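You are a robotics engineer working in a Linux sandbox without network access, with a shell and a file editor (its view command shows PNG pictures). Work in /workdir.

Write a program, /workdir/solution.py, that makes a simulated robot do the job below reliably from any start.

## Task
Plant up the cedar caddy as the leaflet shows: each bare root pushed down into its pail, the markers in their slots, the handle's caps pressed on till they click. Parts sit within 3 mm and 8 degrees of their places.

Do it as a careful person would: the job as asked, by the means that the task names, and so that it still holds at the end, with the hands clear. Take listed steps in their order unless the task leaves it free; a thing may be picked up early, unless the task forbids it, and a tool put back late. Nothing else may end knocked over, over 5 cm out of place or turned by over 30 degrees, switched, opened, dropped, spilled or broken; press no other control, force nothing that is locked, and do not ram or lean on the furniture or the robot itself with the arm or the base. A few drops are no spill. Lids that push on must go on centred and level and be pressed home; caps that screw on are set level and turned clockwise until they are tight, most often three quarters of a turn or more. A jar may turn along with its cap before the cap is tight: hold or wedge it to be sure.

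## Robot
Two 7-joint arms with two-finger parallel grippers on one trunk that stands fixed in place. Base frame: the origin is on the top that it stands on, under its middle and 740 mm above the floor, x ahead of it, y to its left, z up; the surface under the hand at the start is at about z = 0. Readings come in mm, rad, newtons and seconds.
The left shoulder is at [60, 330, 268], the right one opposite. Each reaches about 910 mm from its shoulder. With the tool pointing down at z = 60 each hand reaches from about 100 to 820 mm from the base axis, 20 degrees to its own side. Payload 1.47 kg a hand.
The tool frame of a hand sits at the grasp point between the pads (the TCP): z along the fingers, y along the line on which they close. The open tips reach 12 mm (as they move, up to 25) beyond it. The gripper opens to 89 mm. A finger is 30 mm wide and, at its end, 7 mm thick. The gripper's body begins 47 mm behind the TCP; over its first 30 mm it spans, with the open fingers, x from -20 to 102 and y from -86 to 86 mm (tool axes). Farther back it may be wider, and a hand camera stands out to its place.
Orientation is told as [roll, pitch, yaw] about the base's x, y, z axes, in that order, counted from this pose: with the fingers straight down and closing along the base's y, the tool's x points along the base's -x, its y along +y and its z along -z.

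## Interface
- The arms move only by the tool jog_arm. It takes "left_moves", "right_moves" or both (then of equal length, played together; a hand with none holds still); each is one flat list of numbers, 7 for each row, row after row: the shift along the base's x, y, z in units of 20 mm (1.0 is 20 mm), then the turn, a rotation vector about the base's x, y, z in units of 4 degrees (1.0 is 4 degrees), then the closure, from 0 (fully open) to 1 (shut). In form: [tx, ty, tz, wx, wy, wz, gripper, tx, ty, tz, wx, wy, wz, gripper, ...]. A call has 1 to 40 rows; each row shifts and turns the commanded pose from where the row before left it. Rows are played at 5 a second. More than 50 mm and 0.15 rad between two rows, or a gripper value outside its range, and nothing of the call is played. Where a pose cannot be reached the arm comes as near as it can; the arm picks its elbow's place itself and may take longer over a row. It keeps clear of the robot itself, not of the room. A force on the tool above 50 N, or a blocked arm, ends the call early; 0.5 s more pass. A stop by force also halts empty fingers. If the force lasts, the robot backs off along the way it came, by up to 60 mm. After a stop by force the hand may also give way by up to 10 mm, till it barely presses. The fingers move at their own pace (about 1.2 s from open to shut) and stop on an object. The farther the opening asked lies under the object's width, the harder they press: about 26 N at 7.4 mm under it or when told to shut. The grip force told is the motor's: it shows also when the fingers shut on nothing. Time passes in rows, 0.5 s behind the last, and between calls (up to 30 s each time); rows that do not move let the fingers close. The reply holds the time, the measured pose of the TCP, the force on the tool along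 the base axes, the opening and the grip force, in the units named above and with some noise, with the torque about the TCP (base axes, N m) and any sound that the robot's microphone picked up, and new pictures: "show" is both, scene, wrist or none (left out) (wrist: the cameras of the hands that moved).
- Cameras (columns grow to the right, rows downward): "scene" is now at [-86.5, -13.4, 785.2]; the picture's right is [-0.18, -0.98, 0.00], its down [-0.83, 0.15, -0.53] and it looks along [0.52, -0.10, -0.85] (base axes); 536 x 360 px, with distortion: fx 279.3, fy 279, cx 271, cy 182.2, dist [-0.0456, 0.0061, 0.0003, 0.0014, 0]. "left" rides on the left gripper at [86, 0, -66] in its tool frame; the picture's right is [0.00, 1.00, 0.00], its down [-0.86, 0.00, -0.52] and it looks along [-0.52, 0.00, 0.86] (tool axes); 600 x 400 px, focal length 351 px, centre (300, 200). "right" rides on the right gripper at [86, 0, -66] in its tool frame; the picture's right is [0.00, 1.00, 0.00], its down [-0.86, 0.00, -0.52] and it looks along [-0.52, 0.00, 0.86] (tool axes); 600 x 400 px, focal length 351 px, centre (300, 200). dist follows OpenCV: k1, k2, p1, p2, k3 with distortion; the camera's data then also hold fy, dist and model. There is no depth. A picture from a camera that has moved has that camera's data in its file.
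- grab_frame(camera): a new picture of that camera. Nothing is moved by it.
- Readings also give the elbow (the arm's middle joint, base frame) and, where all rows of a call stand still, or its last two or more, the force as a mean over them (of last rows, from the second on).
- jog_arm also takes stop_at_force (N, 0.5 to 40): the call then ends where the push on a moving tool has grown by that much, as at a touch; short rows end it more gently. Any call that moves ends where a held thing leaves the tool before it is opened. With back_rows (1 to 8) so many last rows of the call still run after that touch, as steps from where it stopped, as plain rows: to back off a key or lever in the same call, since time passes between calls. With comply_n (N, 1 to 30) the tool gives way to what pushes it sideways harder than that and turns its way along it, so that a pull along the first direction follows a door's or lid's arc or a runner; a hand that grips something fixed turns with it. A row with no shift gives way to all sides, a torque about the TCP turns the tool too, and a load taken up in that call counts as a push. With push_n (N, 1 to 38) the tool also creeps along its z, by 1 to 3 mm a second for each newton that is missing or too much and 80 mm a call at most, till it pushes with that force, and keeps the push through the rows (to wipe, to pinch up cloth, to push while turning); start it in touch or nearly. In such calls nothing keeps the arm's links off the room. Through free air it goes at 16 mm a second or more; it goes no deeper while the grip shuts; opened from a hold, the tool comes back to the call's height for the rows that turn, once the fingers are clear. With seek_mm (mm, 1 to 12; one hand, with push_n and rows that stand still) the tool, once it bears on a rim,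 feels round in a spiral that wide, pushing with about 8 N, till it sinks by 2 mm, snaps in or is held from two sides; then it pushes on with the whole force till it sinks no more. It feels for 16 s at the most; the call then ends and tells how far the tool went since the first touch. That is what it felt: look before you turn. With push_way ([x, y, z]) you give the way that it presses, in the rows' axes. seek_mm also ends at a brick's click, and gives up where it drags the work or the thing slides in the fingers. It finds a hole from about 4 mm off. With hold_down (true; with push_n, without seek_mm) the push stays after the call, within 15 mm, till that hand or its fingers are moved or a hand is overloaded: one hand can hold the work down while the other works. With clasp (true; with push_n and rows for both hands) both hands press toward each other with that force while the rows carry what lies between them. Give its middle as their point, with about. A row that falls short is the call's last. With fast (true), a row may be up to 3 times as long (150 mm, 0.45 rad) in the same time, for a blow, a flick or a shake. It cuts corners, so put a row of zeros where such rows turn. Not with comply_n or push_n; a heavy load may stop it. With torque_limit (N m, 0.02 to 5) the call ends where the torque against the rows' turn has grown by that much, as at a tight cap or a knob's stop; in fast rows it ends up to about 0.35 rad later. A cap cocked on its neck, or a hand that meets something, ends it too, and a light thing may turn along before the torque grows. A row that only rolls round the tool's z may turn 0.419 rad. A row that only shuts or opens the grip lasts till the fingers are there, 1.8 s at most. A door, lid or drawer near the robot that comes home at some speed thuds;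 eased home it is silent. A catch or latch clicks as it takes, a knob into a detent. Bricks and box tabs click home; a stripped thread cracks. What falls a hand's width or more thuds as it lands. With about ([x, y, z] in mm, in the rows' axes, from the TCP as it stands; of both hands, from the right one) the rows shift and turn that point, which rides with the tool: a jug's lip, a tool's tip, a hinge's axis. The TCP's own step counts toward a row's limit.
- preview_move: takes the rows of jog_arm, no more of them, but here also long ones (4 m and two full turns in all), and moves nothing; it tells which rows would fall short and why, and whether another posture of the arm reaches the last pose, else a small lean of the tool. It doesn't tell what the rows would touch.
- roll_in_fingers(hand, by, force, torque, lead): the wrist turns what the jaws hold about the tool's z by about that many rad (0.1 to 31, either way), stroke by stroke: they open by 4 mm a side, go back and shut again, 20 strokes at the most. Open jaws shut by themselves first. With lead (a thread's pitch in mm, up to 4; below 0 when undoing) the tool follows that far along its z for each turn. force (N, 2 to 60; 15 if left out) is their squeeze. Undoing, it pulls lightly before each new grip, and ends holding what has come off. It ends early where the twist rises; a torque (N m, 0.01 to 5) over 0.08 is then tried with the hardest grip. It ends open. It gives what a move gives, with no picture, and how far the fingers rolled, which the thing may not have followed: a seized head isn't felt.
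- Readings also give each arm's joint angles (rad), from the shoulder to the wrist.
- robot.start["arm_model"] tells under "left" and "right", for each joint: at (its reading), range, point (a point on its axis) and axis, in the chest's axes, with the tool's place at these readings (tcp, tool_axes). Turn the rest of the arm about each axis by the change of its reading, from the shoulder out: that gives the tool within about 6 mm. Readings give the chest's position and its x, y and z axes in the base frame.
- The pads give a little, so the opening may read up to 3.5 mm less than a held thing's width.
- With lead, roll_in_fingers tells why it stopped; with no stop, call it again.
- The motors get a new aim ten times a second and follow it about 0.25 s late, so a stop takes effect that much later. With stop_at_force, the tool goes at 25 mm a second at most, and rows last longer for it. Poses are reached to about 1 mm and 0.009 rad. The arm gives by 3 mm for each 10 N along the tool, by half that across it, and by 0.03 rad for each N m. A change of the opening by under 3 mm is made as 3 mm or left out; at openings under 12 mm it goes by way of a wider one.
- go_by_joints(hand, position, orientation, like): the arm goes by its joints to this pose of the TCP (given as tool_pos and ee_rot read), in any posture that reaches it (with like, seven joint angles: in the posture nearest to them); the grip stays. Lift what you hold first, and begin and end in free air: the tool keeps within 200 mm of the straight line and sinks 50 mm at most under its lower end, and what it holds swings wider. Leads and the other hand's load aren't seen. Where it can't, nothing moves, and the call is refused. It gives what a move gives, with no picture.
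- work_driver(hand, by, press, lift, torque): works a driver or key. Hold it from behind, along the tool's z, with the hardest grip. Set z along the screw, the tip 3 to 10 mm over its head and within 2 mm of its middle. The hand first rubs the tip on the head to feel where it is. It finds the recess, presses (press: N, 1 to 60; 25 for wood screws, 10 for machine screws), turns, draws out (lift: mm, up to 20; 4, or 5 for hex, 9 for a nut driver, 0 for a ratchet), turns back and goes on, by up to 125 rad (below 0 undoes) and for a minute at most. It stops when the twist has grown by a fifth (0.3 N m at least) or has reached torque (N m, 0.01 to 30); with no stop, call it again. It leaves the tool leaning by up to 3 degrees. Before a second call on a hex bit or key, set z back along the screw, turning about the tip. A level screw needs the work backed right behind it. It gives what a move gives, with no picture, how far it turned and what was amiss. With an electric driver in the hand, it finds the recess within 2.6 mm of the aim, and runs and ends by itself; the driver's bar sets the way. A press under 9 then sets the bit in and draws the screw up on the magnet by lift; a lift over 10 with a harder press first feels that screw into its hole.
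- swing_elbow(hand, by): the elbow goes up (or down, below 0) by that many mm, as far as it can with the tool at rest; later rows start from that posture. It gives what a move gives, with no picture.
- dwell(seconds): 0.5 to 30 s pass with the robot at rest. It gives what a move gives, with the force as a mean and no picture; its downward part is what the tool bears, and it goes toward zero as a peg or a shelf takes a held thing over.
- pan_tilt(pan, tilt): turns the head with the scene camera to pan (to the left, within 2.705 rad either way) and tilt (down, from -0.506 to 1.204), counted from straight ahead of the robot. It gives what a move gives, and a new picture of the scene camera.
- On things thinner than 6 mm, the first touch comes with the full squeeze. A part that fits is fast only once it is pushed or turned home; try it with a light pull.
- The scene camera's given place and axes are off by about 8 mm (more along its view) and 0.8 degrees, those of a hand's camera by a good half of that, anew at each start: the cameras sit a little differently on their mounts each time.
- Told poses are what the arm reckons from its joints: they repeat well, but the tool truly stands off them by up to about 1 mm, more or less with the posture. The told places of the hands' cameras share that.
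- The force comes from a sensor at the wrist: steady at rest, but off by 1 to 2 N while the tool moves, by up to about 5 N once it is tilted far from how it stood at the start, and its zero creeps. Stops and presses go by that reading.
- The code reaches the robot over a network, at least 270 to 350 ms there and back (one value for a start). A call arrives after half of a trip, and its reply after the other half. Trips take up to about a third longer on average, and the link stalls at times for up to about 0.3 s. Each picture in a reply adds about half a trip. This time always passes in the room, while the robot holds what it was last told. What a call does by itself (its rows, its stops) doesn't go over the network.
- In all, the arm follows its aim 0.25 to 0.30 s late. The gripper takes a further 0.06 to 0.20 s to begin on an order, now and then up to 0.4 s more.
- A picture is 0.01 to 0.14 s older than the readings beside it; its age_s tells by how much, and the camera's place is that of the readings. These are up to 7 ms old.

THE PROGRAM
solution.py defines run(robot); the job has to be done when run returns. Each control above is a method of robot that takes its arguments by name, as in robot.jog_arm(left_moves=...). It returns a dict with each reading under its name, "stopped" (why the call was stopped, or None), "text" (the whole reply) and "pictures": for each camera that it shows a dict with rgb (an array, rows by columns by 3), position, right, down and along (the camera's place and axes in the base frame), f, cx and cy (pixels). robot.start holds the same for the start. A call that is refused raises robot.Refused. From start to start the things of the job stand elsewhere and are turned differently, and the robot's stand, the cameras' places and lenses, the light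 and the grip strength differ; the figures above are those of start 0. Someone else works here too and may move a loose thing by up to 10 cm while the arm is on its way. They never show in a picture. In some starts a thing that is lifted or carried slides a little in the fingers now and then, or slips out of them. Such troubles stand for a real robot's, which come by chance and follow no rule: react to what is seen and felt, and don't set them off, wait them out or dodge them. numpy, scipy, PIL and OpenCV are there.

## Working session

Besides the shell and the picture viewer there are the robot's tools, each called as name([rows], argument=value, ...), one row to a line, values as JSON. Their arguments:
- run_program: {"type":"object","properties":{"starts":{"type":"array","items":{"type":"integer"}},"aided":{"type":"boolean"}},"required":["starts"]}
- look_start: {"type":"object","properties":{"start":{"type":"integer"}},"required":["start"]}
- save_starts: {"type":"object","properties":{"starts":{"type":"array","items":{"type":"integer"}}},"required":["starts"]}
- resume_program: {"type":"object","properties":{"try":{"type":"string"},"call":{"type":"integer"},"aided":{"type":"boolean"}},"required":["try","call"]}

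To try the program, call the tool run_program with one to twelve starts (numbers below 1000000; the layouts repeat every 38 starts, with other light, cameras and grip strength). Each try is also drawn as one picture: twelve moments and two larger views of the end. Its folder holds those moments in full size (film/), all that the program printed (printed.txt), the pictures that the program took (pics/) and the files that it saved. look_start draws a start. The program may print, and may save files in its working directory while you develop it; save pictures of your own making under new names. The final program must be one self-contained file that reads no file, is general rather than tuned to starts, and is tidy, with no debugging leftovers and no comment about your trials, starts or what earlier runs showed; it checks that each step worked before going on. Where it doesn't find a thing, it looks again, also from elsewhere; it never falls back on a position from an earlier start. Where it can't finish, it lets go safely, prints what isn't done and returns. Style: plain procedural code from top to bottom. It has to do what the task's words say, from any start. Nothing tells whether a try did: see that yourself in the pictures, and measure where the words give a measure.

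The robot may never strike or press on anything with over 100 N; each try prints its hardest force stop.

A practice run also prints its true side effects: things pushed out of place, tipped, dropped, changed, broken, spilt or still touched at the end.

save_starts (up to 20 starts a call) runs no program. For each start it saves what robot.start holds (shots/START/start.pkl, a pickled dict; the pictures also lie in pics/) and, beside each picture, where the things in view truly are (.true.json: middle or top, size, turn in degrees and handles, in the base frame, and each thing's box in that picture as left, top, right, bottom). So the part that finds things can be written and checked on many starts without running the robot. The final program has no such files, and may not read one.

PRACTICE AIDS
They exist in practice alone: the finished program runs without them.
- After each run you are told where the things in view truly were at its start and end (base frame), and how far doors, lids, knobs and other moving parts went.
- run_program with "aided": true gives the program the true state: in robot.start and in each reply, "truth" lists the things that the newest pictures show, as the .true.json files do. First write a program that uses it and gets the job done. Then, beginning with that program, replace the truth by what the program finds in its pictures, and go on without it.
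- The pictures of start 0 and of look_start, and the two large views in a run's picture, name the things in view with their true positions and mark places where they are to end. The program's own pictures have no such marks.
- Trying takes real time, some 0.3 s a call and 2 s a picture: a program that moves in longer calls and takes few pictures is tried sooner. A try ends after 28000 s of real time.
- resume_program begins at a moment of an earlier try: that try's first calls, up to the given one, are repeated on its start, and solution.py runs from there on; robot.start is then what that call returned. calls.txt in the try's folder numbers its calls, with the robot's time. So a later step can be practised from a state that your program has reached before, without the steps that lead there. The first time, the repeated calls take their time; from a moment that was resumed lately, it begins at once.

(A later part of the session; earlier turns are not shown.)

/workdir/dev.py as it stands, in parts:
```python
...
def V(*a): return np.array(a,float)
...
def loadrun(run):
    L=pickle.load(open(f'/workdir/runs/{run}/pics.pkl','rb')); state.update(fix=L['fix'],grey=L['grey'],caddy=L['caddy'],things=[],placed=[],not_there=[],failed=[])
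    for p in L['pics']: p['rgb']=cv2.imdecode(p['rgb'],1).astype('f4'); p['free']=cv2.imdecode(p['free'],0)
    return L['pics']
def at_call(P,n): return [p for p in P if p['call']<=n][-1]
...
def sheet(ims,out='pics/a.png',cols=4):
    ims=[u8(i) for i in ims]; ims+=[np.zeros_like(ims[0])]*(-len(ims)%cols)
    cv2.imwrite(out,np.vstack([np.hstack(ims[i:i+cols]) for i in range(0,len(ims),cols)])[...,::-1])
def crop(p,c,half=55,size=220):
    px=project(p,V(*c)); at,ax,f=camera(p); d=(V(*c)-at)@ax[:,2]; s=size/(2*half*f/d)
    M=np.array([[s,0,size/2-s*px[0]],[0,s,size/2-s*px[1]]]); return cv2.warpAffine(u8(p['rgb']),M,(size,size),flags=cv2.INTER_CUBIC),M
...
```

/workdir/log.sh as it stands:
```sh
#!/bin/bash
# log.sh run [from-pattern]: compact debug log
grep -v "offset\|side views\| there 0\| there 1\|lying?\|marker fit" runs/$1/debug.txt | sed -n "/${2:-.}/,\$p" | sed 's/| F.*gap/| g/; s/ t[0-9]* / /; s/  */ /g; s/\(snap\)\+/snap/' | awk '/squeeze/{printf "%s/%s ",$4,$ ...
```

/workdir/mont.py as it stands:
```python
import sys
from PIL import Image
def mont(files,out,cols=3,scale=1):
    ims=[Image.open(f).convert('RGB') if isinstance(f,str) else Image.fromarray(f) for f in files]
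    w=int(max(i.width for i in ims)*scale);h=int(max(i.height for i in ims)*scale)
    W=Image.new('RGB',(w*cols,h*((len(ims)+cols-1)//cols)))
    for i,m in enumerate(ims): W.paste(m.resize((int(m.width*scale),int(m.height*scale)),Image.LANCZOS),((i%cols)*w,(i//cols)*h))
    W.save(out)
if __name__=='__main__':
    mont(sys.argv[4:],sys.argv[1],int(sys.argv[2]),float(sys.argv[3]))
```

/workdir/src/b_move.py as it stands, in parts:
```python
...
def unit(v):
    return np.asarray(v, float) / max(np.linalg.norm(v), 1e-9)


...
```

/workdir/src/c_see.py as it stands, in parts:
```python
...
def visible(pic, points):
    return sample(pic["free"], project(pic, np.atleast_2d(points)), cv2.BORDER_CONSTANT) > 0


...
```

run_program(starts=[1,11,12,29,20,6,19,21,23,27,28,30], aided=true)

```text
start 1: the program ran to its end; ended at 1190 s after 640 calls; force stops 0; side effects: none; picture: runs/048_start1/film.png
truly, at the start (base frame, mm): small green pail middle [522.0, 306.0, 33.0], turned -168.0 degrees; green marker middle [475.0, 185.0, 40.0], turned -90.0 degrees; small yellow pail middle [303.0, 109.0, 33.0], turned 88.0 degrees; yellow marker middle [475.0, 45.0, 40.0], turned -90.0 degrees; small white pail middle [390.0, 130.0, 33.0], turned -90.0 degrees; white marker middle [475.0, 255.0, 40.0], turned -90.0 degrees; small blue pail middle [320.0, 303.0, 33.0], turned -111.0 degrees; blue marker middle [475.0, 115.0, 40.0], turned -90.0 degrees; handle bar middle [170.0, -9.0, 12.0], turned -75.0 degrees; bare-root pale rosette middle [422.0, -464.0, 31.0], turned -90.0 degrees; bare-root blue rosette middle [493.0, -387.0, 31.0], turned -49.0 degrees; bare-root red rosette middle [316.0, -527.0, 11.0], turned 103.0 degrees; bare-root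 pink rosette middle [331.0, -316.0, 38.0], turned -90.0 degrees; wooden cap middle [247.0, -408.0, 19.0], turned 19.0 degrees; wooden cap middle [277.0, -310.0, 19.0], turned -123.0 degrees; cedar caddy middle [365.0, -90.0, 84.0], turned -90.0 degrees
truly, at the end (base frame, mm): small green pail middle [375.0, 12.0, 41.0], turned 95.0 degrees; green marker middle [475.0, 185.0, 40.0], turned -90.0 degrees; small yellow pail middle [375.0, -56.0, 41.0], turned 98.0 degrees; yellow marker middle [475.0, 45.0, 40.0], turned -90.0 degrees; small white pail middle [375.0, -125.0, 41.0], turned 160.0 degrees; white marker middle [475.0, 255.0, 40.0], turned -90.0 degrees; small blue pail middle [375.0, -192.0, 41.0], turned 178.0 degrees; blue marker middle [475.0, 115.0, 40.0], turned -90.0 degrees; handle bar middle [169.0, -9.0, 12.0], turned -75.0 degrees; bare-root pale rosette middle [443.0, 5.0, 18.0], turned 157.0 degrees; bare-root blue rosette middle [373.0, -55.0, 62.0], turned 3.0 degrees; bare-root red rosette middle [375.0, -122.0, 62.0], turned 137.0 degrees; bare-root pink rosette middle [376.0, -192.0, 62.0], turned -22.0 degrees; wooden cap middle [247.0, -408.0, 19.0], turned 19.0 degrees; wooden cap middle [277.0, -310.0, 19.0], turned -123.0 degrees; cedar caddy middle [365.0, -90.0, 84.0], turned -90.0 degrees
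GIVEUP there is no room to take a rosette
done ['seat_pails'] 640 calls 149 pics 1676 s

start 11: the program ran to its end; ended at 1840 s after 990 calls; force stops 0; side effects: none; picture: runs/048_start11/film.png
truly, at the start (base frame, mm): small green pail middle [407.0, 336.0, 33.0], turned -26.0 degrees; green marker middle [475.0, 285.0, 40.0], turned -90.0 degrees; small yellow pail middle [322.0, 211.0, 33.0], turned 2.0 degrees; yellow marker middle [475.0, 145.0, 40.0], turned -90.0 degrees; small white pail middle [390.0, 230.0, 33.0], turned -90.0 degrees; white marker middle [475.0, 355.0, 40.0], turned -90.0 degrees; small blue pail middle [319.0, 330.0, 33.0], turned 75.0 degrees; blue marker middle [475.0, 215.0, 40.0], turned -90.0 degrees; handle bar middle [250.0, 10.0, 25.0], turned -90.0 degrees; bare-root pale rosette middle [418.0, -214.0, 38.0], turned -90.0 degrees; bare-root blue rosette middle [435.0, -358.0, 31.0], turned -86.0 degrees; bare-root red rosette middle [418.0, -302.0, 39.0], turned -90.0 degrees; bare-root pink rosette middle [351.0, -383.0, 31.0], turned 30.0 degrees; wooden cap middle [123.0, -154.0, 11.0], turned -153.0 degrees; wooden cap middle [95.0, -12.0, 11.0], turned -162.0 degrees; cedar caddy middle [365.0, 10.0, 84.0], turned -90.0 degrees
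truly, at the end (base frame, mm): small green pail middle [375.0, 112.0, 41.0], turned 57.0 degrees; green marker middle [323.0, 112.0, 48.0], turned -90.0 degrees; small yellow pail middle [375.0, 44.0, 41.0], turned 22.0 degrees; yellow marker middle [324.0, 44.0, 48.0], turned -91.0 degrees; small white pail middle [375.0, -24.0, 41.0], turned 170.0 degrees; white marker middle [323.0, -24.0, 48.0], turned -90.0 degrees; small blue pail middle [375.0, -92.0, 41.0], turned 10.0 degrees; blue marker middle [324.0, -92.0, 48.0], turned -90.0 degrees; handle bar middle [374.0, 10.0, 140.0], turned -90.0 degrees; bare-root pale rosette middle [375.0, 110.0, 62.0], turned 6.0 degrees; bare-root blue rosette middle [372.0, 43.0, 62.0], turned 46.0 degrees; bare-root red rosette middle [377.0, -25.0, 62.0], turned 26.0 degrees; bare-root pink rosette middle [374.0, -92.0, 62.0], turned 175.0 degrees; wooden cap middle [374.0, -140.0, 159.0], turned 161.0 degrees; wooden cap middle [374.0, 160.0, 159.0], turned -162.0 degrees; cedar caddy middle [364.0, 10.0, 84.0], turned -90.0 degrees
done ['press_caps'] 990 calls 220 pics 2465 s

start 12: the program ran to its end; ended at 1916 s after 1020 calls; force stops 0; side effects: none; picture: runs/048_start12/film.png
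truly, at the start (base frame, mm): small green pail middle [388.0, 264.0, 33.0], turned 105.0 degrees; green marker middle [475.0, 185.0, 40.0], turned -90.0 degrees; small yellow pail middle [300.0, 130.0, 33.0], turned -90.0 degrees; yellow marker middle [475.0, 45.0, 40.0], turned -90.0 degrees; small white pail middle [400.0, 122.0, 33.0], turned 88.0 degrees; white marker middle [475.0, 255.0, 40.0], turned -90.0 degrees; small blue pail middle [528.0, 180.0, 33.0], turned 20.0 degrees; blue marker middle [475.0, 115.0, 40.0], turned -90.0 degrees; handle bar middle [181.0, -59.0, 7.0], turned 87.0 degrees; bare-root pale rosette middle [447.0, -482.0, 31.0], turned 155.0 degrees; bare-root blue rosette middle [358.0, -452.0, 31.0], turned -25.0 degrees; bare-root red rosette middle [418.0, -402.0, 39.0], turned -90.0 degrees; bare-root pink rosette middle [486.0, -318.0, 19.0], turned -135.0 degrees; wooden cap middle [235.0, -468.0, 19.0], turned -112.0 degrees; wooden cap middle [253.0, -328.0, 19.0], turned 138.0 degrees; cedar caddy middle [365.0, -90.0, 84.0], turned -90.0 degrees
truly, at the end (base frame, mm): small green pail middle [375.0, 12.0, 41.0], turned -165.0 degrees; green marker middle [326.0, 12.0, 48.0], turned -90.0 degrees; small yellow pail middle [375.0, -56.0, 41.0], turned -141.0 degrees; yellow marker middle [325.0, -55.0, 48.0], turned -89.0 degrees; small white pail middle [374.0, -123.0, 41.0], turned -12.0 degrees; white marker middle [325.0, -124.0, 48.0], turned -90.0 degrees; small blue pail middle [375.0, -192.0, 41.0], turned -52.0 degrees; blue marker middle [325.0, -191.0, 48.0], turned -89.0 degrees; handle bar middle [375.0, -90.0, 140.0], turned 90.0 degrees; bare-root pale rosette middle [375.0, 14.0, 62.0], turned 175.0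 degrees; bare-root blue rosette middle [374.0, -58.0, 62.0], turned 99.0 degrees; bare-root red rosette middle [376.0, -124.0, 62.0], turned 12.0 degrees; bare-root pink rosette middle [374.0, -192.0, 62.0], turned 166.0 degrees; wooden cap middle [375.0, 60.0, 159.0], turned -15.0 degrees; wooden cap middle [374.0, -240.0, 159.0], turned 158.0 degrees; cedar caddy middle [365.0, -90.0, 84.0], turned -90.0 degrees
done ['press_caps'] 1020 calls 208 pics 2650 s

start 29: the program ran to its end; ended at 1771 s after 937 calls; force stops 0; side effects: none; picture: runs/048_start29/film.png
truly, at the start (base frame, mm): small green pail middle [380.0, 271.0, 33.0], turned 72.0 degrees; green marker middle [475.0, 185.0, 40.0], turned -90.0 degrees; small yellow pail middle [300.0, 130.0, 33.0], turned -90.0 degrees; yellow marker middle [475.0, 45.0, 40.0], turned -90.0 degrees; small white pail middle [390.0, 130.0, 33.0], turned -90.0 degrees; white marker middle [475.0, 255.0, 40.0], turned -90.0 degrees; small blue pail middle [540.0, 221.0, 31.0], turned 112.0 degrees; blue marker middle [475.0, 115.0, 40.0], turned -90.0 degrees; handle bar middle [147.0, -146.0, 19.0], turned -22.0 degrees; bare-root pale rosette middle [333.0, -315.0, 38.0], turned 118.0 degrees; bare-root blue rosette middle [495.0, -283.0, 31.0], turned 18.0 degrees; bare-root red rosette middle [404.0, -485.0, 14.0], turned 13.0 degrees; bare-root pink rosette middle [509.0, -400.0, 31.0], turned 135.0 degrees; wooden cap middle [201.0, -378.0, 19.0], turned 167.0 degrees; wooden cap middle [141.0, -367.0, 11.0], turned 172.0 degrees; cedar caddy middle [365.0, -90.0, 84.0], turned -90.0 degrees
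truly, at the end (base frame, mm): small green pail middle [374.0, 13.0, 41.0], turned 163.0 degrees; green marker middle [324.0, 13.0, 48.0], turned -89.0 degrees; small yellow pail middle [374.0, -54.0, 41.0], turned -129.0 degrees; yellow marker middle [324.0, -54.0, 48.0], turned -90.0 degrees; small white pail middle [374.0, -122.0, 41.0], turned 160.0 degrees; white marker middle [324.0, -123.0, 48.0], turned -89.0 degrees; small blue pail middle [375.0, -191.0, 41.0], turned 52.0 degrees; blue marker middle [324.0, -190.0, 48.0], turned -89.0 degrees; handle bar middle [374.0, -88.0, 140.0], turned -90.0 degrees; bare-root pale rosette middle [375.0, 15.0, 62.0], turned 178.0 degrees; bare-root blue rosette middle [372.0, -55.0, 62.0], turned 53.0 degrees; bare-root red rosette middle [374.0, -124.0, 62.0], turned -62.0 degrees; bare-root pink rosette middle [374.0, -191.0, 62.0], turned 168.0 degrees; wooden cap middle [374.0, -239.0, 159.0], turned -157.0 degrees; wooden cap middle [141.0, -367.0, 11.0], turned 172.0 degrees; cedar caddy middle [364.0, -89.0, 84.0], turned -90.0 degrees
GIVEUP there is no room to take a cap
done ['fit_handle'] 937 calls 207 pics 2360 s

start 20: the program ran to its end; ended at 1777 s after 947 calls; force stops 0; side effects: none; picture: runs/048_start20/film.png
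truly, at the start (base frame, mm): small green pail middle [421.0, 164.0, 33.0], turned -133.0 degrees; green marker middle [475.0, 85.0, 40.0], turned -90.0 degrees; small yellow pail middle [300.0, 30.0, 33.0], turned -90.0 degrees; yellow marker middle [475.0, -55.0, 40.0], turned -90.0 degrees; small white pail middle [390.0, 30.0, 33.0], turned -90.0 degrees; white marker middle [475.0, 155.0, 40.0], turned -90.0 degrees; small blue pail middle [300.0, 120.0, 33.0], turned -90.0 degrees; blue marker middle [475.0, 15.0, 40.0], turned -90.0 degrees; handle bar middle [250.0, -190.0, 25.0], turned -90.0 degrees; bare-root pale rosette middle [501.0, -530.0, 31.0], turned -110.0 degrees; bare-root red rosette middle [525.0, -465.0, 13.0], turned -113.0 degrees; wooden cap middle [206.0, -258.0, 19.0], turned 75.0 degrees; caddy leaflet middle [636.0, -190.0, 134.0], turned -90.0 degrees; cedar caddy middle [365.0, -190.0, 84.0], turned -90.0 degrees; planting board middle [365.0, -190.0, 18.0], turned -90.0 degrees
truly, at the end (base frame, mm): small green pail middle [376.0, -90.0, 41.0], turned -32.0 degrees; green marker middle [326.0, -88.0, 48.0], turned -90.0 degrees; small yellow pail middle [375.0, -157.0, 41.0], turned -81.0 degrees; yellow marker middle [326.0, -157.0, 48.0], turned -90.0 degrees; small white pail middle [376.0, -225.0, 41.0], turned 159.0 degrees; white marker middle [325.0, -225.0, 48.0], turned -90.0 degrees; small blue pail middle [375.0, -293.0, 41.0], turned -99.0 degrees; blue marker middle [326.0, -293.0, 48.0], turned -90.0 degrees; handle bar middle [375.0, -190.0, 140.0], turned -90.0 degrees; bare-root pale rosette middle [375.0, -92.0, 62.0], turned -5.0 degrees; bare-root blue rosette middle [374.0, -155.0, 62.0], turned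 -38.0 degrees; bare-root red rosette middle [374.0, -226.0, 62.0], turned -108.0 degrees; bare-root pink rosette middle [376.0, -293.0, 62.0], turned -41.0 degrees; wooden cap middle [376.0, -41.0, 159.0], turned 68.0 degrees; wooden cap middle [376.0, -341.0, 159.0], turned -105.0 degrees; cedar caddy middle [366.0, -191.0, 84.0], turned -90.0 degrees
done ['press_caps'] 947 calls 205 pics 2500 s

start 6: the program ran to its end; ended at 1071 s after 588 calls; force stops 0; side effects: none; picture: runs/048_start6/film.png
truly, at the start (base frame, mm): small green pail middle [424.0, 215.0, 33.0], turned -112.0 degrees; green marker middle [475.0, 135.0, 40.0], turned -90.0 degrees; small yellow pail middle [483.0, -168.0, 33.0], turned -45.0 degrees; yellow marker middle [475.0, -5.0, 40.0], turned -90.0 degrees; small white pail middle [390.0, 80.0, 33.0], turned -90.0 degrees; white marker middle [475.0, 205.0, 40.0], turned -90.0 degrees; small blue pail middle [313.0, 219.0, 33.0], turned 11.0 degrees; blue marker middle [475.0, 65.0, 40.0], turned -90.0 degrees; handle bar middle [215.0, -96.0, 19.0], turned 105.0 degrees; bare-root pale rosette middle [498.0, -445.0, 31.0], turned 134.0 degrees; bare-root blue rosette middle [384.0, -519.0, 31.0], turned -179.0 degrees; bare-root red rosette middle [493.0, -383.0, 17.0], turned 172.0 degrees; bare-root pink rosette middle [331.0, -366.0, 38.0], turned -90.0 degrees; wooden cap middle [210.0, -387.0, 19.0], turned -123.0 degrees; cedar caddy middle [365.0, -140.0, 84.0], turned -90.0 degrees; planting board middle [365.0, -140.0, 18.0], turned -90.0 degrees
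truly, at the end (base frame, mm): small green pail middle [375.0, -38.0, 41.0], turned -12.0 degrees; small yellow pail middle [376.0, -105.0, 41.0], turned -29.0 degrees; small white pail middle [375.0, -175.0, 41.0], turned 159.0 degrees; white marker middle [475.0, 205.0, 40.0], turned -90.0 degrees; small blue pail middle [376.0, -242.0, 41.0], turned -47.0 degrees; handle bar middle [215.0, -96.0, 19.0], turned 105.0 degrees; bare-root pale rosette middle [326.0, -81.0, 55.0], turned 5.0 degrees; bare-root blue rosette middle [375.0, -103.0, 62.0], turned -47.0 degrees; bare-root red rosette middle [493.0, -383.0, 17.0], turned 172.0 degrees; bare-root pink rosette middle [377.0, -242.0, 62.0], turned -36.0 degrees; wooden cap middle [210.0, -387.0, 19.0], turned -123.0 degrees; wooden cap middle [222.0, -491.0, 19.0], turned -4.0 degrees; cedar caddy middle [365.0, -140.0, 84.0], turned -90.0 degrees; planting board middle [365.0, -140.0, 18.0], turned -90.0 degrees
GIVEUP no more pale rosette was found
done ['seat_pails'] 588 calls 143 pics 1268 s

start 19: the program ran to its end; ended at 496 s after 247 calls; force stops 0; side effects: pc plant0 is still touched; picture: runs/048_start19/film.png
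truly, at the start (base frame, mm): small green pail middle [331.0, 280.0, 33.0], turned -159.0 degrees; green marker middle [475.0, 185.0, 40.0], turned -90.0 degrees; small yellow pail middle [425.0, 131.0, 33.0], turned -158.0 degrees; yellow marker middle [475.0, 45.0, 40.0], turned -90.0 degrees; small white pail middle [469.0, -136.0, 33.0], turned 70.0 degrees; white marker middle [475.0, 255.0, 40.0], turned -90.0 degrees; small blue pail middle [543.0, 314.0, 30.0], turned 62.0 degrees; blue marker middle [475.0, 115.0, 40.0], turned -90.0 degrees; handle bar middle [250.0, -90.0, 25.0], turned -90.0 degrees; bare-root pale rosette middle [499.0, -400.0, 31.0], turned -141.0 degrees; bare-root blue rosette middle [316.0, -485.0, 31.0], turned -59.0 degrees; bare-root red rosette middle [472.0, -525.0, 9.0], turned -121.0 degrees; bare-root pink rosette middle [331.0, -316.0, 38.0], turned -90.0 degrees; wooden cap middle [174.0, -133.0, 11.0], turned 144.0 degrees; wooden cap middle [204.0, -206.0, 19.0], turned 98.0 degrees; cedar caddy middle [365.0, -90.0, 84.0], turned -90.0 degrees
truly, at the end (base frame, mm): small green pail middle [376.0, 13.0, 41.0], turned -67.0 degrees; green marker middle [475.0, 185.0, 40.0], turned -90.0 degrees; small yellow pail middle [375.0, -55.0, 41.0], turned 132.0 degrees; yellow marker middle [475.0, 45.0, 40.0], turned -90.0 degrees; small white pail middle [374.0, -124.0, 41.0], turned 70.0 degrees; white marker middle [475.0, 255.0, 40.0], turned -90.0 degrees; small blue pail middle [374.0, -192.0, 41.0], turned -14.0 degrees; blue marker middle [475.0, 115.0, 40.0], turned -90.0 degrees; handle bar middle [250.0, -90.0, 25.0], turned -90.0 degrees; bare-root pale rosette middle [372.0, 12.0, 141.0], turned -59.0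 degrees; bare-root blue rosette middle [316.0, -485.0, 31.0], turned -59.0 degrees; bare-root red rosette middle [472.0, -525.0, 9.0], turned -121.0 degrees; bare-root pink rosette middle [331.0, -316.0, 38.0], turned -90.0 degrees; wooden cap middle [174.0, -133.0, 11.0], turned 144.0 degrees; wooden cap middle [204.0, -206.0, 19.0], turned 98.0 degrees; cedar caddy middle [365.0, -90.0, 84.0], turned -90.0 degrees
GIVEUP there is no room to put a rosette down
done ['seat_pails'] 247 calls 75 pics 602 s

start 21: the program ran to its end; ended at 619 s after 298 calls; force stops 0; side effects: none; picture: runs/048_start21/film.png
truly, at the start (base frame, mm): small green pail middle [407.0, 235.0, 33.0], turned -81.0 degrees; green marker middle [475.0, 185.0, 40.0], turned -90.0 degrees; small yellow pail middle [300.0, 130.0, 33.0], turned -90.0 degrees; yellow marker middle [475.0, 45.0, 40.0], turned -90.0 degrees; small white pail middle [465.0, -97.0, 33.0], turned 79.0 degrees; white marker middle [475.0, 255.0, 40.0], turned -90.0 degrees; small blue pail middle [428.0, 325.0, 30.0], turned 90.0 degrees; blue marker middle [475.0, 115.0, 40.0], turned -90.0 degrees; handle bar middle [250.0, -90.0, 25.0], turned -90.0 degrees; bare-root pale rosette middle [512.0, -402.0, 31.0], turned -10.0 degrees; bare-root blue rosette middle [487.0, -333.0, 31.0], turned -74.0 degrees; bare-root red rosette middle [430.0, -538.0, 9.0], turned -146.0 degrees; bare-root pink rosette middle [358.0, -455.0, 31.0], turned 148.0 degrees; wooden cap middle [202.0, -159.0, 19.0], turned -39.0 degrees; wooden cap middle [151.0, -281.0, 11.0], turned 117.0 degrees; cedar caddy middle [365.0, -90.0, 84.0], turned -90.0 degrees
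truly, at the end (base frame, mm): small green pail middle [374.0, 13.0, 41.0], turned 15.0 degrees; green marker middle [475.0, 185.0, 40.0], turned -90.0 degrees; small yellow pail middle [375.0, -56.0, 41.0], turned -140.0 degrees; yellow marker middle [475.0, 45.0, 40.0], turned -90.0 degrees; small white pail middle [375.0, -124.0, 41.0], turned 50.0 degrees; white marker middle [475.0, 255.0, 40.0], turned -90.0 degrees; small blue pail middle [443.0, -79.0, 32.0], turned -7.0 degrees; blue marker middle [475.0, 115.0, 40.0], turned -90.0 degrees; handle bar middle [250.0, -90.0, 25.0], turned -90.0 degrees; bare-root pale rosette middle [512.0, -402.0, 31.0], turned -10.0 degrees; bare-root blue rosette middle [487.0, -333.0, 31.0], turned -74.0 degrees; bare-root red rosette middle [430.0, -538.0, 9.0], turned -146.0 degrees; bare-root pink rosette middle [358.0, -455.0, 31.0], turned 148.0 degrees; wooden cap middle [202.0, -159.0, 19.0], turned -39.0 degrees; wooden cap middle [151.0, -281.0, 11.0], turned 117.0 degrees; cedar caddy middle [365.0, -90.0, 84.0], turned -90.0 degrees
GIVEUP there is no room to take a pail
done ['look_round'] 298 calls 109 pics 647 s

start 23: the program ran to its end; ended at 1796 s after 929 calls; force stops 2, the hardest at 63 N; side effects: none; picture: runs/048_start23/film.png
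truly, at the start (base frame, mm): small green pail middle [393.0, 248.0, 33.0], turned -105.0 degrees; green marker middle [475.0, 135.0, 40.0], turned -90.0 degrees; small yellow pail middle [300.0, 80.0, 33.0], turned -90.0 degrees; yellow marker middle [475.0, -5.0, 40.0], turned -90.0 degrees; small white pail middle [390.0, 80.0, 33.0], turned -90.0 degrees; white marker middle [475.0, 205.0, 40.0], turned -90.0 degrees; small blue pail middle [388.0, 169.0, 33.0], turned -1.0 degrees; blue marker middle [475.0, 65.0, 40.0], turned -90.0 degrees; handle bar middle [175.0, -151.0, 7.0], turned -89.0 degrees; bare-root pale rosette middle [418.0, -364.0, 38.0], turned -90.0 degrees; bare-root blue rosette middle [343.0, -507.0, 31.0], turned -141.0 degrees; bare-root red rosette middle [527.0, -452.0, 16.0], turned 105.0 degrees; bare-root pink rosette middle [501.0, -275.0, 31.0], turned -64.0 degrees; wooden cap middle [278.0, -214.0, 19.0], turned 163.0 degrees; wooden cap middle [276.0, -451.0, 19.0], turned -72.0 degrees; cedar caddy middle [365.0, -140.0, 84.0], turned -90.0 degrees
truly, at the end (base frame, mm): small green pail middle [375.0, -38.0, 41.0], turned -16.0 degrees; green marker middle [279.0, 24.0, 10.0], turned -164.0 degrees; small yellow pail middle [376.0, -106.0, 41.0], turned -81.0 degrees; yellow marker middle [325.0, -106.0, 48.0], turned -90.0 degrees; small white pail middle [375.0, -175.0, 41.0], turned 159.0 degrees; white marker middle [325.0, -174.0, 48.0], turned -90.0 degrees; small blue pail middle [375.0, -243.0, 41.0], turned -51.0 degrees; blue marker middle [324.0, -242.0, 48.0], turned -90.0 degrees; handle bar middle [175.0, -151.0, 7.0], turned -89.0 degrees; bare-root pale rosette middle [374.0, -40.0, 62.0], turned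 -6.0 degrees; bare-root blue rosette middle [374.0, -104.0, 62.0], turned -27.0 degrees; bare-root red rosette middle [377.0, -176.0, 62.0], turned 12.0 degrees; bare-root pink rosette middle [376.0, -242.0, 62.0], turned -13.0 degrees; wooden cap middle [278.0, -214.0, 19.0], turned 163.0 degrees; wooden cap middle [276.0, -451.0, 19.0], turned -72.0 degrees; cedar caddy middle [365.0, -140.0, 84.0], turned -90.0 degrees
GIVEUP there is no room to take a marker
done ['plant_rosettes'] 929 calls 219 pics 2264 s

start 27: the program ran to its end; ended at 898 s after 486 calls; force stops 0; side effects: none; picture: runs/048_start27/film.png
truly, at the start (base frame, mm): small green pail middle [370.0, 216.0, 33.0], turned 95.0 degrees; green marker middle [475.0, 185.0, 40.0], turned -90.0 degrees; small yellow pail middle [300.0, 130.0, 33.0], turned -90.0 degrees; yellow marker middle [475.0, 45.0, 40.0], turned -90.0 degrees; small white pail middle [390.0, 130.0, 33.0], turned -90.0 degrees; white marker middle [475.0, 255.0, 40.0], turned -90.0 degrees; small blue pail middle [411.0, 322.0, 30.0], turned 168.0 degrees; blue marker middle [475.0, 115.0, 40.0], turned -90.0 degrees; handle bar middle [250.0, -90.0, 25.0], turned -90.0 degrees; bare-root pale rosette middle [418.0, -314.0, 38.0], turned -90.0 degrees; bare-root blue rosette middle [485.0, -320.0, 31.0], turned -97.0 degrees; bare-root red rosette middle [438.0, -456.0, 18.0], turned 64.0 degrees; bare-root pink rosette middle [502.0, -381.0, 31.0], turned 82.0 degrees; wooden cap middle [175.0, -87.0, 11.0], turned -55.0 degrees; wooden cap middle [171.0, -159.0, 11.0], turned -10.0 degrees; cedar caddy middle [365.0, -90.0, 84.0], turned -90.0 degrees
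truly, at the end (base frame, mm): small green pail middle [376.0, 12.0, 41.0], turned -165.0 degrees; green marker middle [475.0, 185.0, 40.0], turned -90.0 degrees; small yellow pail middle [375.0, -56.0, 41.0], turned -130.0 degrees; yellow marker middle [475.0, 45.0, 40.0], turned -90.0 degrees; small white pail middle [376.0, -123.0, 41.0], turned 159.0 degrees; white marker middle [475.0, 255.0, 40.0], turned -90.0 degrees; small blue pail middle [375.0, -192.0, 41.0], turned 37.0 degrees; blue marker middle [475.0, 115.0, 40.0], turned -90.0 degrees; handle bar middle [250.0, -90.0, 25.0], turned -90.0 degrees; bare-root pale rosette middle [376.0, 10.0, 62.0], turned 5.0 degrees; bare-root blue rosette middle [375.0, -53.0, 62.0], turned -56.0 degrees; bare-root red rosette middle [438.0, -456.0, 18.0], turned 64.0 degrees; bare-root pink rosette middle [375.0, -193.0, 62.0], turned 173.0 degrees; wooden cap middle [175.0, -87.0, 11.0], turned -55.0 degrees; wooden cap middle [171.0, -159.0, 11.0], turned -10.0 degrees; yellow t-shirt middle [232.0, -798.0, 2.0], its own corners (two of the hem, then the upper outer ends) [[-27.0, -980.0, 2.0], [-27.0, -616.0, 3.0], [359.0, -523.0, 3.0], [359.0, -1072.0, 3.0]], the middle of its top edge [456.0, -798.0, 2.0], 100% lying open
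GIVEUP there is no room to take a rosette
done ['seat_pails'] 486 calls 108 pics 1096 s

start 28: the program ran to its end; ended at 1775 s after 948 calls; force stops 0; side effects: none; picture: runs/048_start28/film.png
truly, at the start (base frame, mm): small green pail middle [300.0, 324.0, 30.0], turned -106.0 degrees; green marker middle [475.0, 185.0, 40.0], turned -90.0 degrees; small yellow pail middle [300.0, 130.0, 33.0], turned -90.0 degrees; yellow marker middle [475.0, 45.0, 40.0], turned -90.0 degrees; small white pail middle [490.0, -72.0, 33.0], turned 45.0 degrees; white marker middle [475.0, 255.0, 40.0], turned -90.0 degrees; small blue pail middle [396.0, 253.0, 33.0], turned 127.0 degrees; blue marker middle [475.0, 115.0, 40.0], turned -90.0 degrees; handle bar middle [149.0, -114.0, 12.0], turned -114.0 degrees; bare-root pale rosette middle [453.0, -495.0, 23.0], turned 12.0 degrees; bare-root blue rosette middle [491.0, -400.0, 31.0], turned 30.0 degrees; bare-root red rosette middle [353.0, -522.0, 12.0], turned 89.0 degrees; bare-root pink rosette middle [331.0, -316.0, 38.0], turned -90.0 degrees; wooden cap middle [186.0, -385.0, 14.0], turned 121.0 degrees; wooden cap middle [278.0, -258.0, 19.0], turned 58.0 degrees; cedar caddy middle [365.0, -90.0, 84.0], turned -90.0 degrees
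truly, at the end (base frame, mm): small green pail middle [374.0, 12.0, 41.0], turned -128.0 degrees; green marker middle [325.0, 12.0, 48.0], turned -90.0 degrees; small yellow pail middle [374.0, -57.0, 41.0], turned -130.0 degrees; yellow marker middle [325.0, -56.0, 48.0], turned -90.0 degrees; small white pail middle [375.0, -125.0, 41.0], turned 25.0 degrees; white marker middle [325.0, -125.0, 48.0], turned -90.0 degrees; small blue pail middle [375.0, -193.0, 41.0], turned 57.0 degrees; blue marker middle [325.0, -193.0, 48.0], turned -90.0 degrees; handle bar middle [375.0, -90.0, 140.0], turned -90.0 degrees; bare-root pale rosette middle [374.0, 14.0, 62.0], turned 176.0 degrees; bare-root blue rosette middle [373.0, -58.0, 62.0], turned 69.0 degrees; bare-root red rosette middle [374.0, -123.0, 62.0], turned 150.0 degrees; bare-root pink rosette middle [376.0, -193.0, 62.0], turned -40.0 degrees; wooden cap middle [375.0, 60.0, 159.0], turned -176.0 degrees; wooden cap middle [375.0, -240.0, 159.0], turned 107.0 degrees; cedar caddy middle [365.0, -90.0, 84.0], turned -90.0 degrees
done ['press_caps'] 948 calls 199 pics 3554 s

start 30: the program ran to its end; ended at 2433 s after 1163 calls; force stops 0; side effects: none; picture: runs/048_start30/film.png
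truly, at the start (base frame, mm): small green pail middle [350.0, 325.0, 30.0], turned 119.0 degrees; green marker middle [475.0, 185.0, 40.0], turned -90.0 degrees; small yellow pail middle [467.0, -65.0, 33.0], turned 51.0 degrees; yellow marker middle [475.0, 45.0, 40.0], turned -90.0 degrees; small white pail middle [390.0, 130.0, 33.0], turned -90.0 degrees; white marker middle [475.0, 255.0, 40.0], turned -90.0 degrees; small blue pail middle [369.0, 235.0, 33.0], turned 178.0 degrees; blue marker middle [475.0, 115.0, 40.0], turned -90.0 degrees; handle bar middle [265.0, -2.0, 25.0], turned -91.0 degrees; bare-root pale rosette middle [418.0, -314.0, 38.0], turned -90.0 degrees; bare-root blue rosette middle [298.0, -480.0, 31.0], turned 60.0 degrees; bare-root red rosette middle [512.0, -446.0, 17.0], turned -146.0 degrees; bare-root pink rosette middle [331.0, -316.0, 38.0], turned -90.0 degrees; wooden cap middle [139.0, -220.0, 11.0], turned 49.0 degrees; wooden cap middle [230.0, -439.0, 19.0], turned -98.0 degrees; cedar caddy middle [365.0, -90.0, 84.0], turned -90.0 degrees
truly, at the end (base frame, mm): small green pail middle [375.0, 12.0, 41.0], turned 95.0 degrees; green marker middle [475.0, 185.0, 40.0], turned -90.0 degrees; small yellow pail middle [376.0, -56.0, 41.0], turned 21.0 degrees; yellow marker middle [475.0, 45.0, 40.0], turned -90.0 degrees; small white pail middle [376.0, -123.0, 41.0], turned 159.0 degrees; white marker middle [475.0, 255.0, 40.0], turned -90.0 degrees; small blue pail middle [375.0, -192.0, 41.0], turned -99.0 degrees; blue marker middle [475.0, 115.0, 40.0], turned -90.0 degrees; handle bar middle [265.0, -2.0, 25.0], turned -93.0 degrees; bare-root pale rosette middle [374.0, 10.0, 62.0], turned -4.0 degrees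; bare-root blue rosette middle [378.0, -57.0, 62.0], turned -178.0 degrees; bare-root red rosette middle [289.0, -77.0, 30.0], turned 14.0 degrees; bare-root pink rosette middle [376.0, -192.0, 62.0], turned -54.0 degrees; wooden cap middle [139.0, -220.0, 11.0], turned 49.0 degrees; wooden cap middle [230.0, -439.0, 19.0], turned -98.0 degrees; cedar caddy middle [365.0, -90.0, 84.0], turned -90.0 degrees
GIVEUP the rosettes could not all be planted
done ['seat_pails'] 1163 calls 423 pics 2632 s
```

```bash
cd /workdir; for s in 1 6 19 21 23 27 29 30; do echo "== $s: $(grep -c THUD runs/048_start$s/debug.txt) thuds, $(grep -c 'held thing' runs/048_start$s/debug.txt) lost, $(grep -c SHORT runs/048_start$s/debug.txt) short, $(grep -c 'BY JOINTS' runs/048_start$s/debug.txt) byjoints"; done; echo; ./log.sh 048_start19 "checkpoint seat_pails" | tail -22; echo; ./log.sh 048_start21 | tail -24
```

```text
== 1: 1 thuds, 4 lost, 0 short, 0 byjoints
== 6: 2 thuds, 7 lost, 0 short, 1 byjoints
== 19: 0 thuds, 0 lost, 0 short, 0 byjoints
== 21: 2 thuds, 4 lost, 0 short, 0 byjoints
== 23: 1 thuds, 6 lost, 0 short, 0 byjoints
== 27: 0 thuds, 2 lost, 0 short, 0 byjoints
== 29: 0 thuds, 6 lost, 0 short, 0 byjoints
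== 30: 1 thuds, 3 lost, 0 short, 0 byjoints

#143 checkpoint seat_pails
#151 r rosette pale [ 500. -401. 45.] [0. 0. 1.] 1.00 382 (19.64 7.88 0 36.89 52.89) | g 68.0 0.1 
41.39/0.07 39.79/0.03 38.19/0.07 36.59/0.30 34.99/1.37 #191 r held [ 0.8 -3.4 14.2] [-0. -0.05 -1. ] was [ 0. 0. 15.1] [ 0. 0. -1.] (0.70 0.70 0.70 0.45 0.44) 0.72 | g 35.2 2.2 
#201 r hole False room 8.31 yaw [ -2.7 -0.2 -120. ] | g 35.2 1.4 
#214 r held [ 0. -3.4 14.1] [-0.01 -0.05 -1. ] was [ 0.8 -3.4 14.2] [-0. -0.05 -1. ] (0.71 0.71 0.70 0.47 0.68) 0.71 | g 35.2 2.0 
#224 r hole False room 8.09 yaw [ -3. -0.7 -110.1] | g 35.2 1.4 
#237 r held [-0.2 -3.3 14.3] [-0.01 -0.05 -1. ] was [ 0. -3.4 14.1] [-0.01 -0.05 -1. ] (0.72 0.69 0.69 0.51 0.63) 0.72 | g 35.2 0.
#247 r hole False room 8.20 yaw [ -3.1 -0.9 -109.9] | g 35.2 1.3 
GIVEUP there is no room to put a rosette down

#78 l pail yellow [299.4 130.3 51.3] [-0.01 -0.01 1. ] 0.86 148 (19.75 7.39 0 54 68) | g 67.9 0.1 
#88 l pail down [-0.43 -0.45 0.66] 9.00 [ 0. 0. 11.4] [ 0. 0. -1.] | g 54.0 18.0 
#94 l seated [-0.1 -0.5 1.7] | g 67.9 0.1 
#101 l pail blue [427.6 330.6 46.6] [0.01 0.26 0.97] 0.86 167 (31.84 10.73 -12 54 68) | g 67.9 0.1 
!#109 #109 THUD
#109 l travel failed [ 375.5 -189.1 133. ] [ 428.9 -104.9 250.4] 178.71 490.21 | g 48.0 0.0 thud stopped in row 20 (left hand): th
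#128 l not there pail [427.6 330.6 46.6] | g 48.0 0.0 
#135 l pail green [406.8 235.3 51. ] [ 0.01 -0.01 1. ] 0.81 170 (34.49 11.42 0 54 68) | g 48.0 0.1 
#145 l pail down [-0.36 -0.24 0.26] 5.27 [ 0. 0. 11.4] [ 0. 0. -1.] | g 54.0 17.7 
#151 l seated [-0.4 0.7 1.3] | g 67.9 0.0 
#175 l not there pail [339. 502.9 48. ] | g 67.9 0.1 
#199 l not there pail [381.9 504.6 48. ] | g 67.9 0.2 
#223 l pail blue [513.5 -93. 34. ] [ 0.71 -0.69 0.12] 0.89 11 None | g 67.9 0.1 
#231 r pail blue [512.4 -93.9 34.3] [ 0.71 -0.69 0.13] 0.89 17 (4.08 12.27 50 54 66) | g 88.8 0.1 
#235 r not reached [ 13.4 -20.2 35.9] | g 66.0 0.1 stopped in row 2 (right hand): the force on the to
#244 l pail blue [513.3 -92.7 33.8] [ 0.71 -0.69 0.12] 0.88 11 (8.99 35.44 -84 54 66) | g 67.9 0.0 
!#252 #252 THUD
#252 l travel failed [358.4 157.7 77.7] [505.8 -74.1 250.1] 270.01 279.87 | g 47.5 0.1 thud stopped in row 6 (left hand): the held
#256 l put down [354.6 151.2 8. ] 21.78 39.57 | g 63.6 0.1 
#262 l not there pail [354.6 151.2 35. ] | g 63.6 0.0 
#286 l pail blue [449.5 -61.2 34.6] [0.34 0.93 0.16] 0.87 0 None | g 63.6 0.0 
#292 l pail blue [449.7 -61.3 34.5] [0.33 0.93 0.16] 0.88 0 None | g 63.6 0.0 
#298 l pail blue [449.6 -61.2 34.4] [0.33 0.93 0.16] 0.87 0 None | g 63.6 0.0 
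GIVEUP there is no room to take a pail
```

```bash
cd /workdir && export W=125; echo == 1; ./log.sh 048_start1 "checkpoint seat_pails" | grep -n "THUD\|pale\|!\|GIVEUP\|not reached" | cut -c1-170 | tail -12; echo == 6; ./log.sh 048_start6 | grep "THUD\|pale\|!\|GIVEUP\|not reached\|not there" | cut -c1-170| tail -16; echo == 23; ./log.sh 048_start23 "checkpoint plant" | grep -v "slotted\|touch\|marker in" | cut -c1-170 | head -24; grep STOP runs/048_start23/debug.txt | grep -v "held thing"; echo == 27; ./log.sh 048_start27 | tail -7; echo == 29; ./log.sh 048_start29 | tail -5; echo == 30; ./log.sh 048_start30 "checkpoint seat_pails" | grep "THUD\|red\|!\|GIVEUP\|not reached\|not there" | cut -c1-150 | head -12
```

```text
== 1
2:#214 r rosette pale [ 424.5 -464.3 44.6] [0. 0. 1.] 1.00 134 (8.67 13.93 0 40.00 56.00) | g 68.1 0.0 
3:44.50/0.00 42.90/0.03 41.30/0.63 !#236 40.09/0.90 39.22/0.90 38.34/1.27 #263 r held [ 0.5 -2.9 13.9] [-0.02 -0.01 -1. ] was [ 0. 0. 14.9] [ 0. 0. -1.] (0.80 0.80 0.79 0
4:!#269 #269 THUD
7:#313 r rosette pale [436.7 16.6 22.3] [-0.26 0.91 0.33] 1.39 0 None | g 38.1 0.0 
9:42.67/0.10 41.07/0.23 39.47/0.67 !#344 38.30/0.73 37.22/1.63 #363 r held [-0.4 -2.8 14.6] [-0.01 -0.01 -1. ] was [ 0. 0. 15.] [ 0. 0. -1.] (0.78 0.78 0.81 0.43 0.73) 0.
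30:#634 r rosette pale [436.5 16.8 22.5] [-0.27 0.91 0.33] 1.44 0 None | g 0.0 14.6 
31:#640 r rosette pale [436.5 16.9 22.4] [-0.27 0.91 0.33] 1.39 0 None | g 0.0 14.8 
32:GIVEUP there is no room to take a rosette
== 6
!#64 #77 r pail yellow [ 482.1 -169.4 50.3] [ 0.01 -0.01 1. ] 0.83 157 (29.02 7.35 0 54 68) | g 47.3 0.1 
#187 r rosette pale [ 496.6 -447.3 45.1] [0. 0. 1.] 1.00 332 (7.16 9.49 0 32.82 48.82) | g 68.1 0.0 
37.32/0.07 35.72/0.07 34.12/0.00 32.52/0.67 31.35/1.20 !#221 #221 THUD
#246 r not there rosette [ 496.6 -447.3 45.1] | g 31.2 0.0 
#271 r rosette pale [ 491.1 -158.2 24.1] [-0.85 -0.35 0.38] 1.55 52 (7.99 18.84 35 33.37 49.37) | g 31.2 0.1 
41.50/0.07 39.90/0.87 38.98/0.67 !#299 37.82/1.33 #319 r held [-0.5 2.1 16. ] [ 0.01 -0.04 -1. ] was [ 0. 0. 15.1] [ 0. 0. -1.] (0.75 0.75 0.75 0.37 0.75) 0.78 | g 38.5 1
#487 r rosette pale [ 491.2 -158.6 24.1] [-0.85 -0.37 0.38] 1.55 52 (8.07 18.78 35 32.71 48.71) | g 0.0 22.5 
37.21/0.07 35.61/0.07 34.01/0.00 !#508 32.41/0.73 31.33/1.30 !#526 #526 THUD
#546 r not there rosette [ 491.2 -158.6 24.1] | g 31.2 0.1 
GIVEUP no more pale rosette was found
== 23
#704 checkpoint plant_rosettes
#712 l marker yellow [474.2 -6. 59.2] [0.02 0. 1. ] 0.74 2 (26.18 14.60 0 3 20) | g 68.0 0.0 
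#728 l held [-0.8 0.1 20.9] [-0.01 0. -1. ] was [ 0. 0. 19.4] [ 0. 0. -1.] (0.68 0.69 0.70 0.35 0.30) 0.70 | g 2.8 24.7 
#737 l slot [-0.95 -0.03 -0.55] 4.79 | g 2.8 24.8 
#762 l marker blue [474.8 64.2 59.8] [0.04 0. 1. ] 0.76 2 (31.85 14.66 0 3 20) | g 14.0 0.0 
#778 l held [-0.5 -0.1 25.6] [-0.01 -0. -1. ] was [ 0. 0. 19.4] [ 0. 0. -1.] (0.69 0.69 0.69 0.37 0.64) 0.69 | g 2.8 24.8 
#787 l slot [-0.75 -0.86 0.83] 4.92 | g 2.8 24.7 
#790 l sought -0.70 | g 2.8 24.8 stopped in row 4 (left hand): it sank and bears ag
#803 l marker green [474.8 134. 59.7] [0.04 0.01 1. ] 0.77 2 (31.67 14.75 0 3 20) | g 14.0 0.0 
!#810 #810 THUD
#810 l travel failed [330. 90. 410.] [345.7 92.2 392.4] 276.63 500.29 | g 0.0 22.8 thud stopped in row 21 (left hand): the he
#830 l not there marker [474.8 134. 59.7] | g 0.0 22.7 
#837 l marker white [474.9 204. 59.8] [0.04 0.01 1. ] 0.68 2 (31.83 14.79 0 3 20) | g 0.0 22.9 
#853 l held [-0.9 0.3 21.5] [ 0. 0. -1.] was [ 0. 0. 19.4] [ 0. 0. -1.] (0.67 0.66 0.66 0.38 0.30) 0.67 | g 2.8 24.7 
#862 l slot [-1.2 -0.3 0.5] 4.59 | g 2.8 24.9 
#909 l fallen marker [273.9 42.3 9.5] [-0.27 0.96 0. ] [0.01 0. 1. ] (0.78 0.78 0.78 0.78 0.78) 0.91 | g 14.0 0.0 
#909 l marker green [273.9 42.3 9.5] [-0.27 0.96 0. ] 0.91 0 None | g 14.0 0.0 
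#919 l fallen marker [273.8 42.3 9.5] [-0.27 0.96 -0.01] [0. 0.02 1. ] (0.78 0.78 0.78 0.78 0.78) 0.91 | g 14.0 0.0 
#919 l marker green [273.8 42.3 9.5] [-0.27 0.96 -0.01] 0.91 0 None | g 14.0 0.0 
#929 l fallen marker [273.8 42.3 9.5] [-0.27 0.96 -0. ] [0.01 0. 1. ] (0.75 0.76 0.75 0.75 0.75) 0.91 | g 14.0 0.2 
#929 l marker green [273.8 42.3 9.5] [-0.27 0.96 -0. ] 0.91 0 None | g 14.0 0.2 
GIVEUP there is no room to take a marker
#524 STOP stopped in row 10 (right hand): the force on the tool passed its limit at 63 N (the readin
#533 STOP stopped in row 8 (right hand): the force on the tool passed its limit at 55 N (the reading
== 27
#445 r poke [ 0.21 -0.15 -0.31] [0.3 0.6 2.8] 0.40 1.00 | g 38.0 5.7 
#453 r in 8 [ 0.2 0.5 -7.7] 0.40 snap | g 38.0 5.6 
#459 r in pail [0.52 0.52 0.06] ((bare-root pink rosette (375.00 -193.00 63.00) 0)) | g 44.0 0.0 
#473 r pressed -1.01 2.60 16.61 snap | g 0.0 22.6 snap 
#480 r rosette red [ 450.8 -461.6 25.5] [ 0.87 -0.36 0.35] 1.24 0 None | g 0.0 22.8 
#486 r rosette red [ 450.9 -461.2 25.8] [ 0.87 -0.34 0.36] 1.25 0 None | g 0.0 22.4 
GIVEUP there is no room to take a rosette
== 29
#896 r cap cap [ 141.3 -364.1 9.4] [ 0. -0. 1.] 0.84 56 None | g 36.1 0.0 
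#908 l cap cap [ 141.2 -366.6 11.5] [0. 0. 1.] 0.90 16 None | g 14.1 0.1 
#927 r cap cap [ 141.4 -364.1 9.5] [ 0. -0. 1.] 0.84 64 None | g 36.1 0.1 
#937 l cap cap [ 140.2 -367.2 9.8] [0. 0. 1.] 0.91 8 None | g 14.1 0.1 
GIVEUP there is no room to take a cap
== 30
#356 r rosette red [ 501.3 -439.6 22.7] [-0.81 0.5 0.29] 1.60 129 (4.55 19.14 26 31.84 47.84) | g 0.0 21.4 
42.15/0.03 40.55/0.10 38.95/0.90 !#384 38.07/0.53 36.74/1.17 #403 r held [-0.2 2.5 15.2] [-0.04 -0. -1. ] was [ 0. 0. 15.1] [ 0. 0. -1.] (0.67 0.67 0.
#465 r rosette red [ 501.7 -439. 23.4] [-0.79 0.52 0.31] 1.61 147 (4.30 19.58 26 32.30 48.30) | g 0.0 20.6 
36.80/0.67 35.63/0.90 !#481 34.75/0.83 33.80/1.50 !#494 #494 THUD
#515 r not there rosette [ 501.7 -439. 23.4] | g 33.5 0.0 
#539 r not there rosette [290.7 -76.1 35. ] | g 33.9 0.1 
#587 r not there rosette [ 290.2 -101.5 35. ] | g 33.9 0.1 
#635 r not there rosette [289.1 -76.4 35. ] | g 33.9 0.1 
#683 r not there rosette [ 290.1 -101.8 35. ] | g 33.9 0.1 
#731 r not there rosette [289.2 -76.4 35. ] | g 33.9 0.1 
#779 r not there rosette [ 291.2 -101.6 35. ] | g 33.9 0.1 
#827 r not there rosette [289.3 -76.4 35. ] | g 33.9 0.0 
```

```bash
cd /workdir; sed -n '/^#5[12][0-9] /p;/^#53[0-5] /p' runs/048_start23/debug.txt | cut -c1-170; cat > t_x.py <<'E'
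from dev import *
ims=[]
for run,n,at in (('048_start1',640,(436,16,22)),('048_start6',588,(326,-81,55)),('048_start30',539,(289,-77,30)),('048_start21',298,(443,-79,32)),('048_start23',929,(279,24,10)),('048_start27',486,(445,-458,20)),('048_start29',896,(141,-367,11))):
    P=loadrun(run); P=[p for p in P if p['call']<=n and visible(p,V(*at)).all()][-12:]
    p=max(P,key=lambda p:unit(p['at']-at)[2]); ims.append(crop(p,at,95,250)[0])
P=loadrun('048_start19'); p=at_call(P,201); ims.append(crop(p,(375,12,58),40,250)[0])
sheet(ims,cols=4)
E
python t_x.py
```

```text
#515 t994 r pressed -1.31 0.50 14.10 snapsnapsnap | F [-0.2 -0.2 0.2] gap 0.0 19.9 snap 
#522 t1006 r  lying? ([ 541.8 -455.5  16.1] [ 0.99 -0.11 0.09] 1.60) 124.47 | F [0.2 0.9 0.6] gap 0.0 20.0  
#523 t1006 r rosette red [ 541.8 -455.5  16.1] [ 0.99 -0.11 0.09] 1.60 26 (7.11 50.43 -69 34.63 50.63) | F [0.2 0.9 0.6] gap 0.0 20.0  
#524 STOP stopped in row 10 (right hand): the force on the tool passed its limit at 63 N (the readin
#524 t1012 r travel failed [ 563.5 -457.4  92.4] [ 577.6 -461.6 221.5] 187.60 529.49 | F [-0.3 -2.8 1.2] gap 50.1 0.2  stopped in row 10 (right hand): the force on the t
#525 t1015 r travel failed [ 495.4 -339.5 215.7] [ 493. -337.  207.4] 181.25 333.00 | F [0.3 0.2 0.3] gap 50.1 0.0  
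#531 t1023 r  lying? ([ 542.1 -455.9  16.8] [ 0.99 -0.12 0.11] 1.63) 124.43 | F [0. 0.5 0.5] gap 50.1 0.1  
#532 t1023 r rosette red [ 542.1 -455.9  16.8] [ 0.99 -0.12 0.11] 1.63 28 (7.94 51.78 -69 34.59 50.59) | F [0. 0.5 0.5] gap 50.1 0.1  
#533 STOP stopped in row 8 (right hand): the force on the tool passed its limit at 55 N (the reading
#533 t1030 r travel failed [ 569.8 -458.7  91.5] [ 570.5 -456.1 240.2] 187.32 530.04 | F [-1. -0.1 0.7] gap 50.1 0.0  stopped in row 8 (right hand): the force on the to
```

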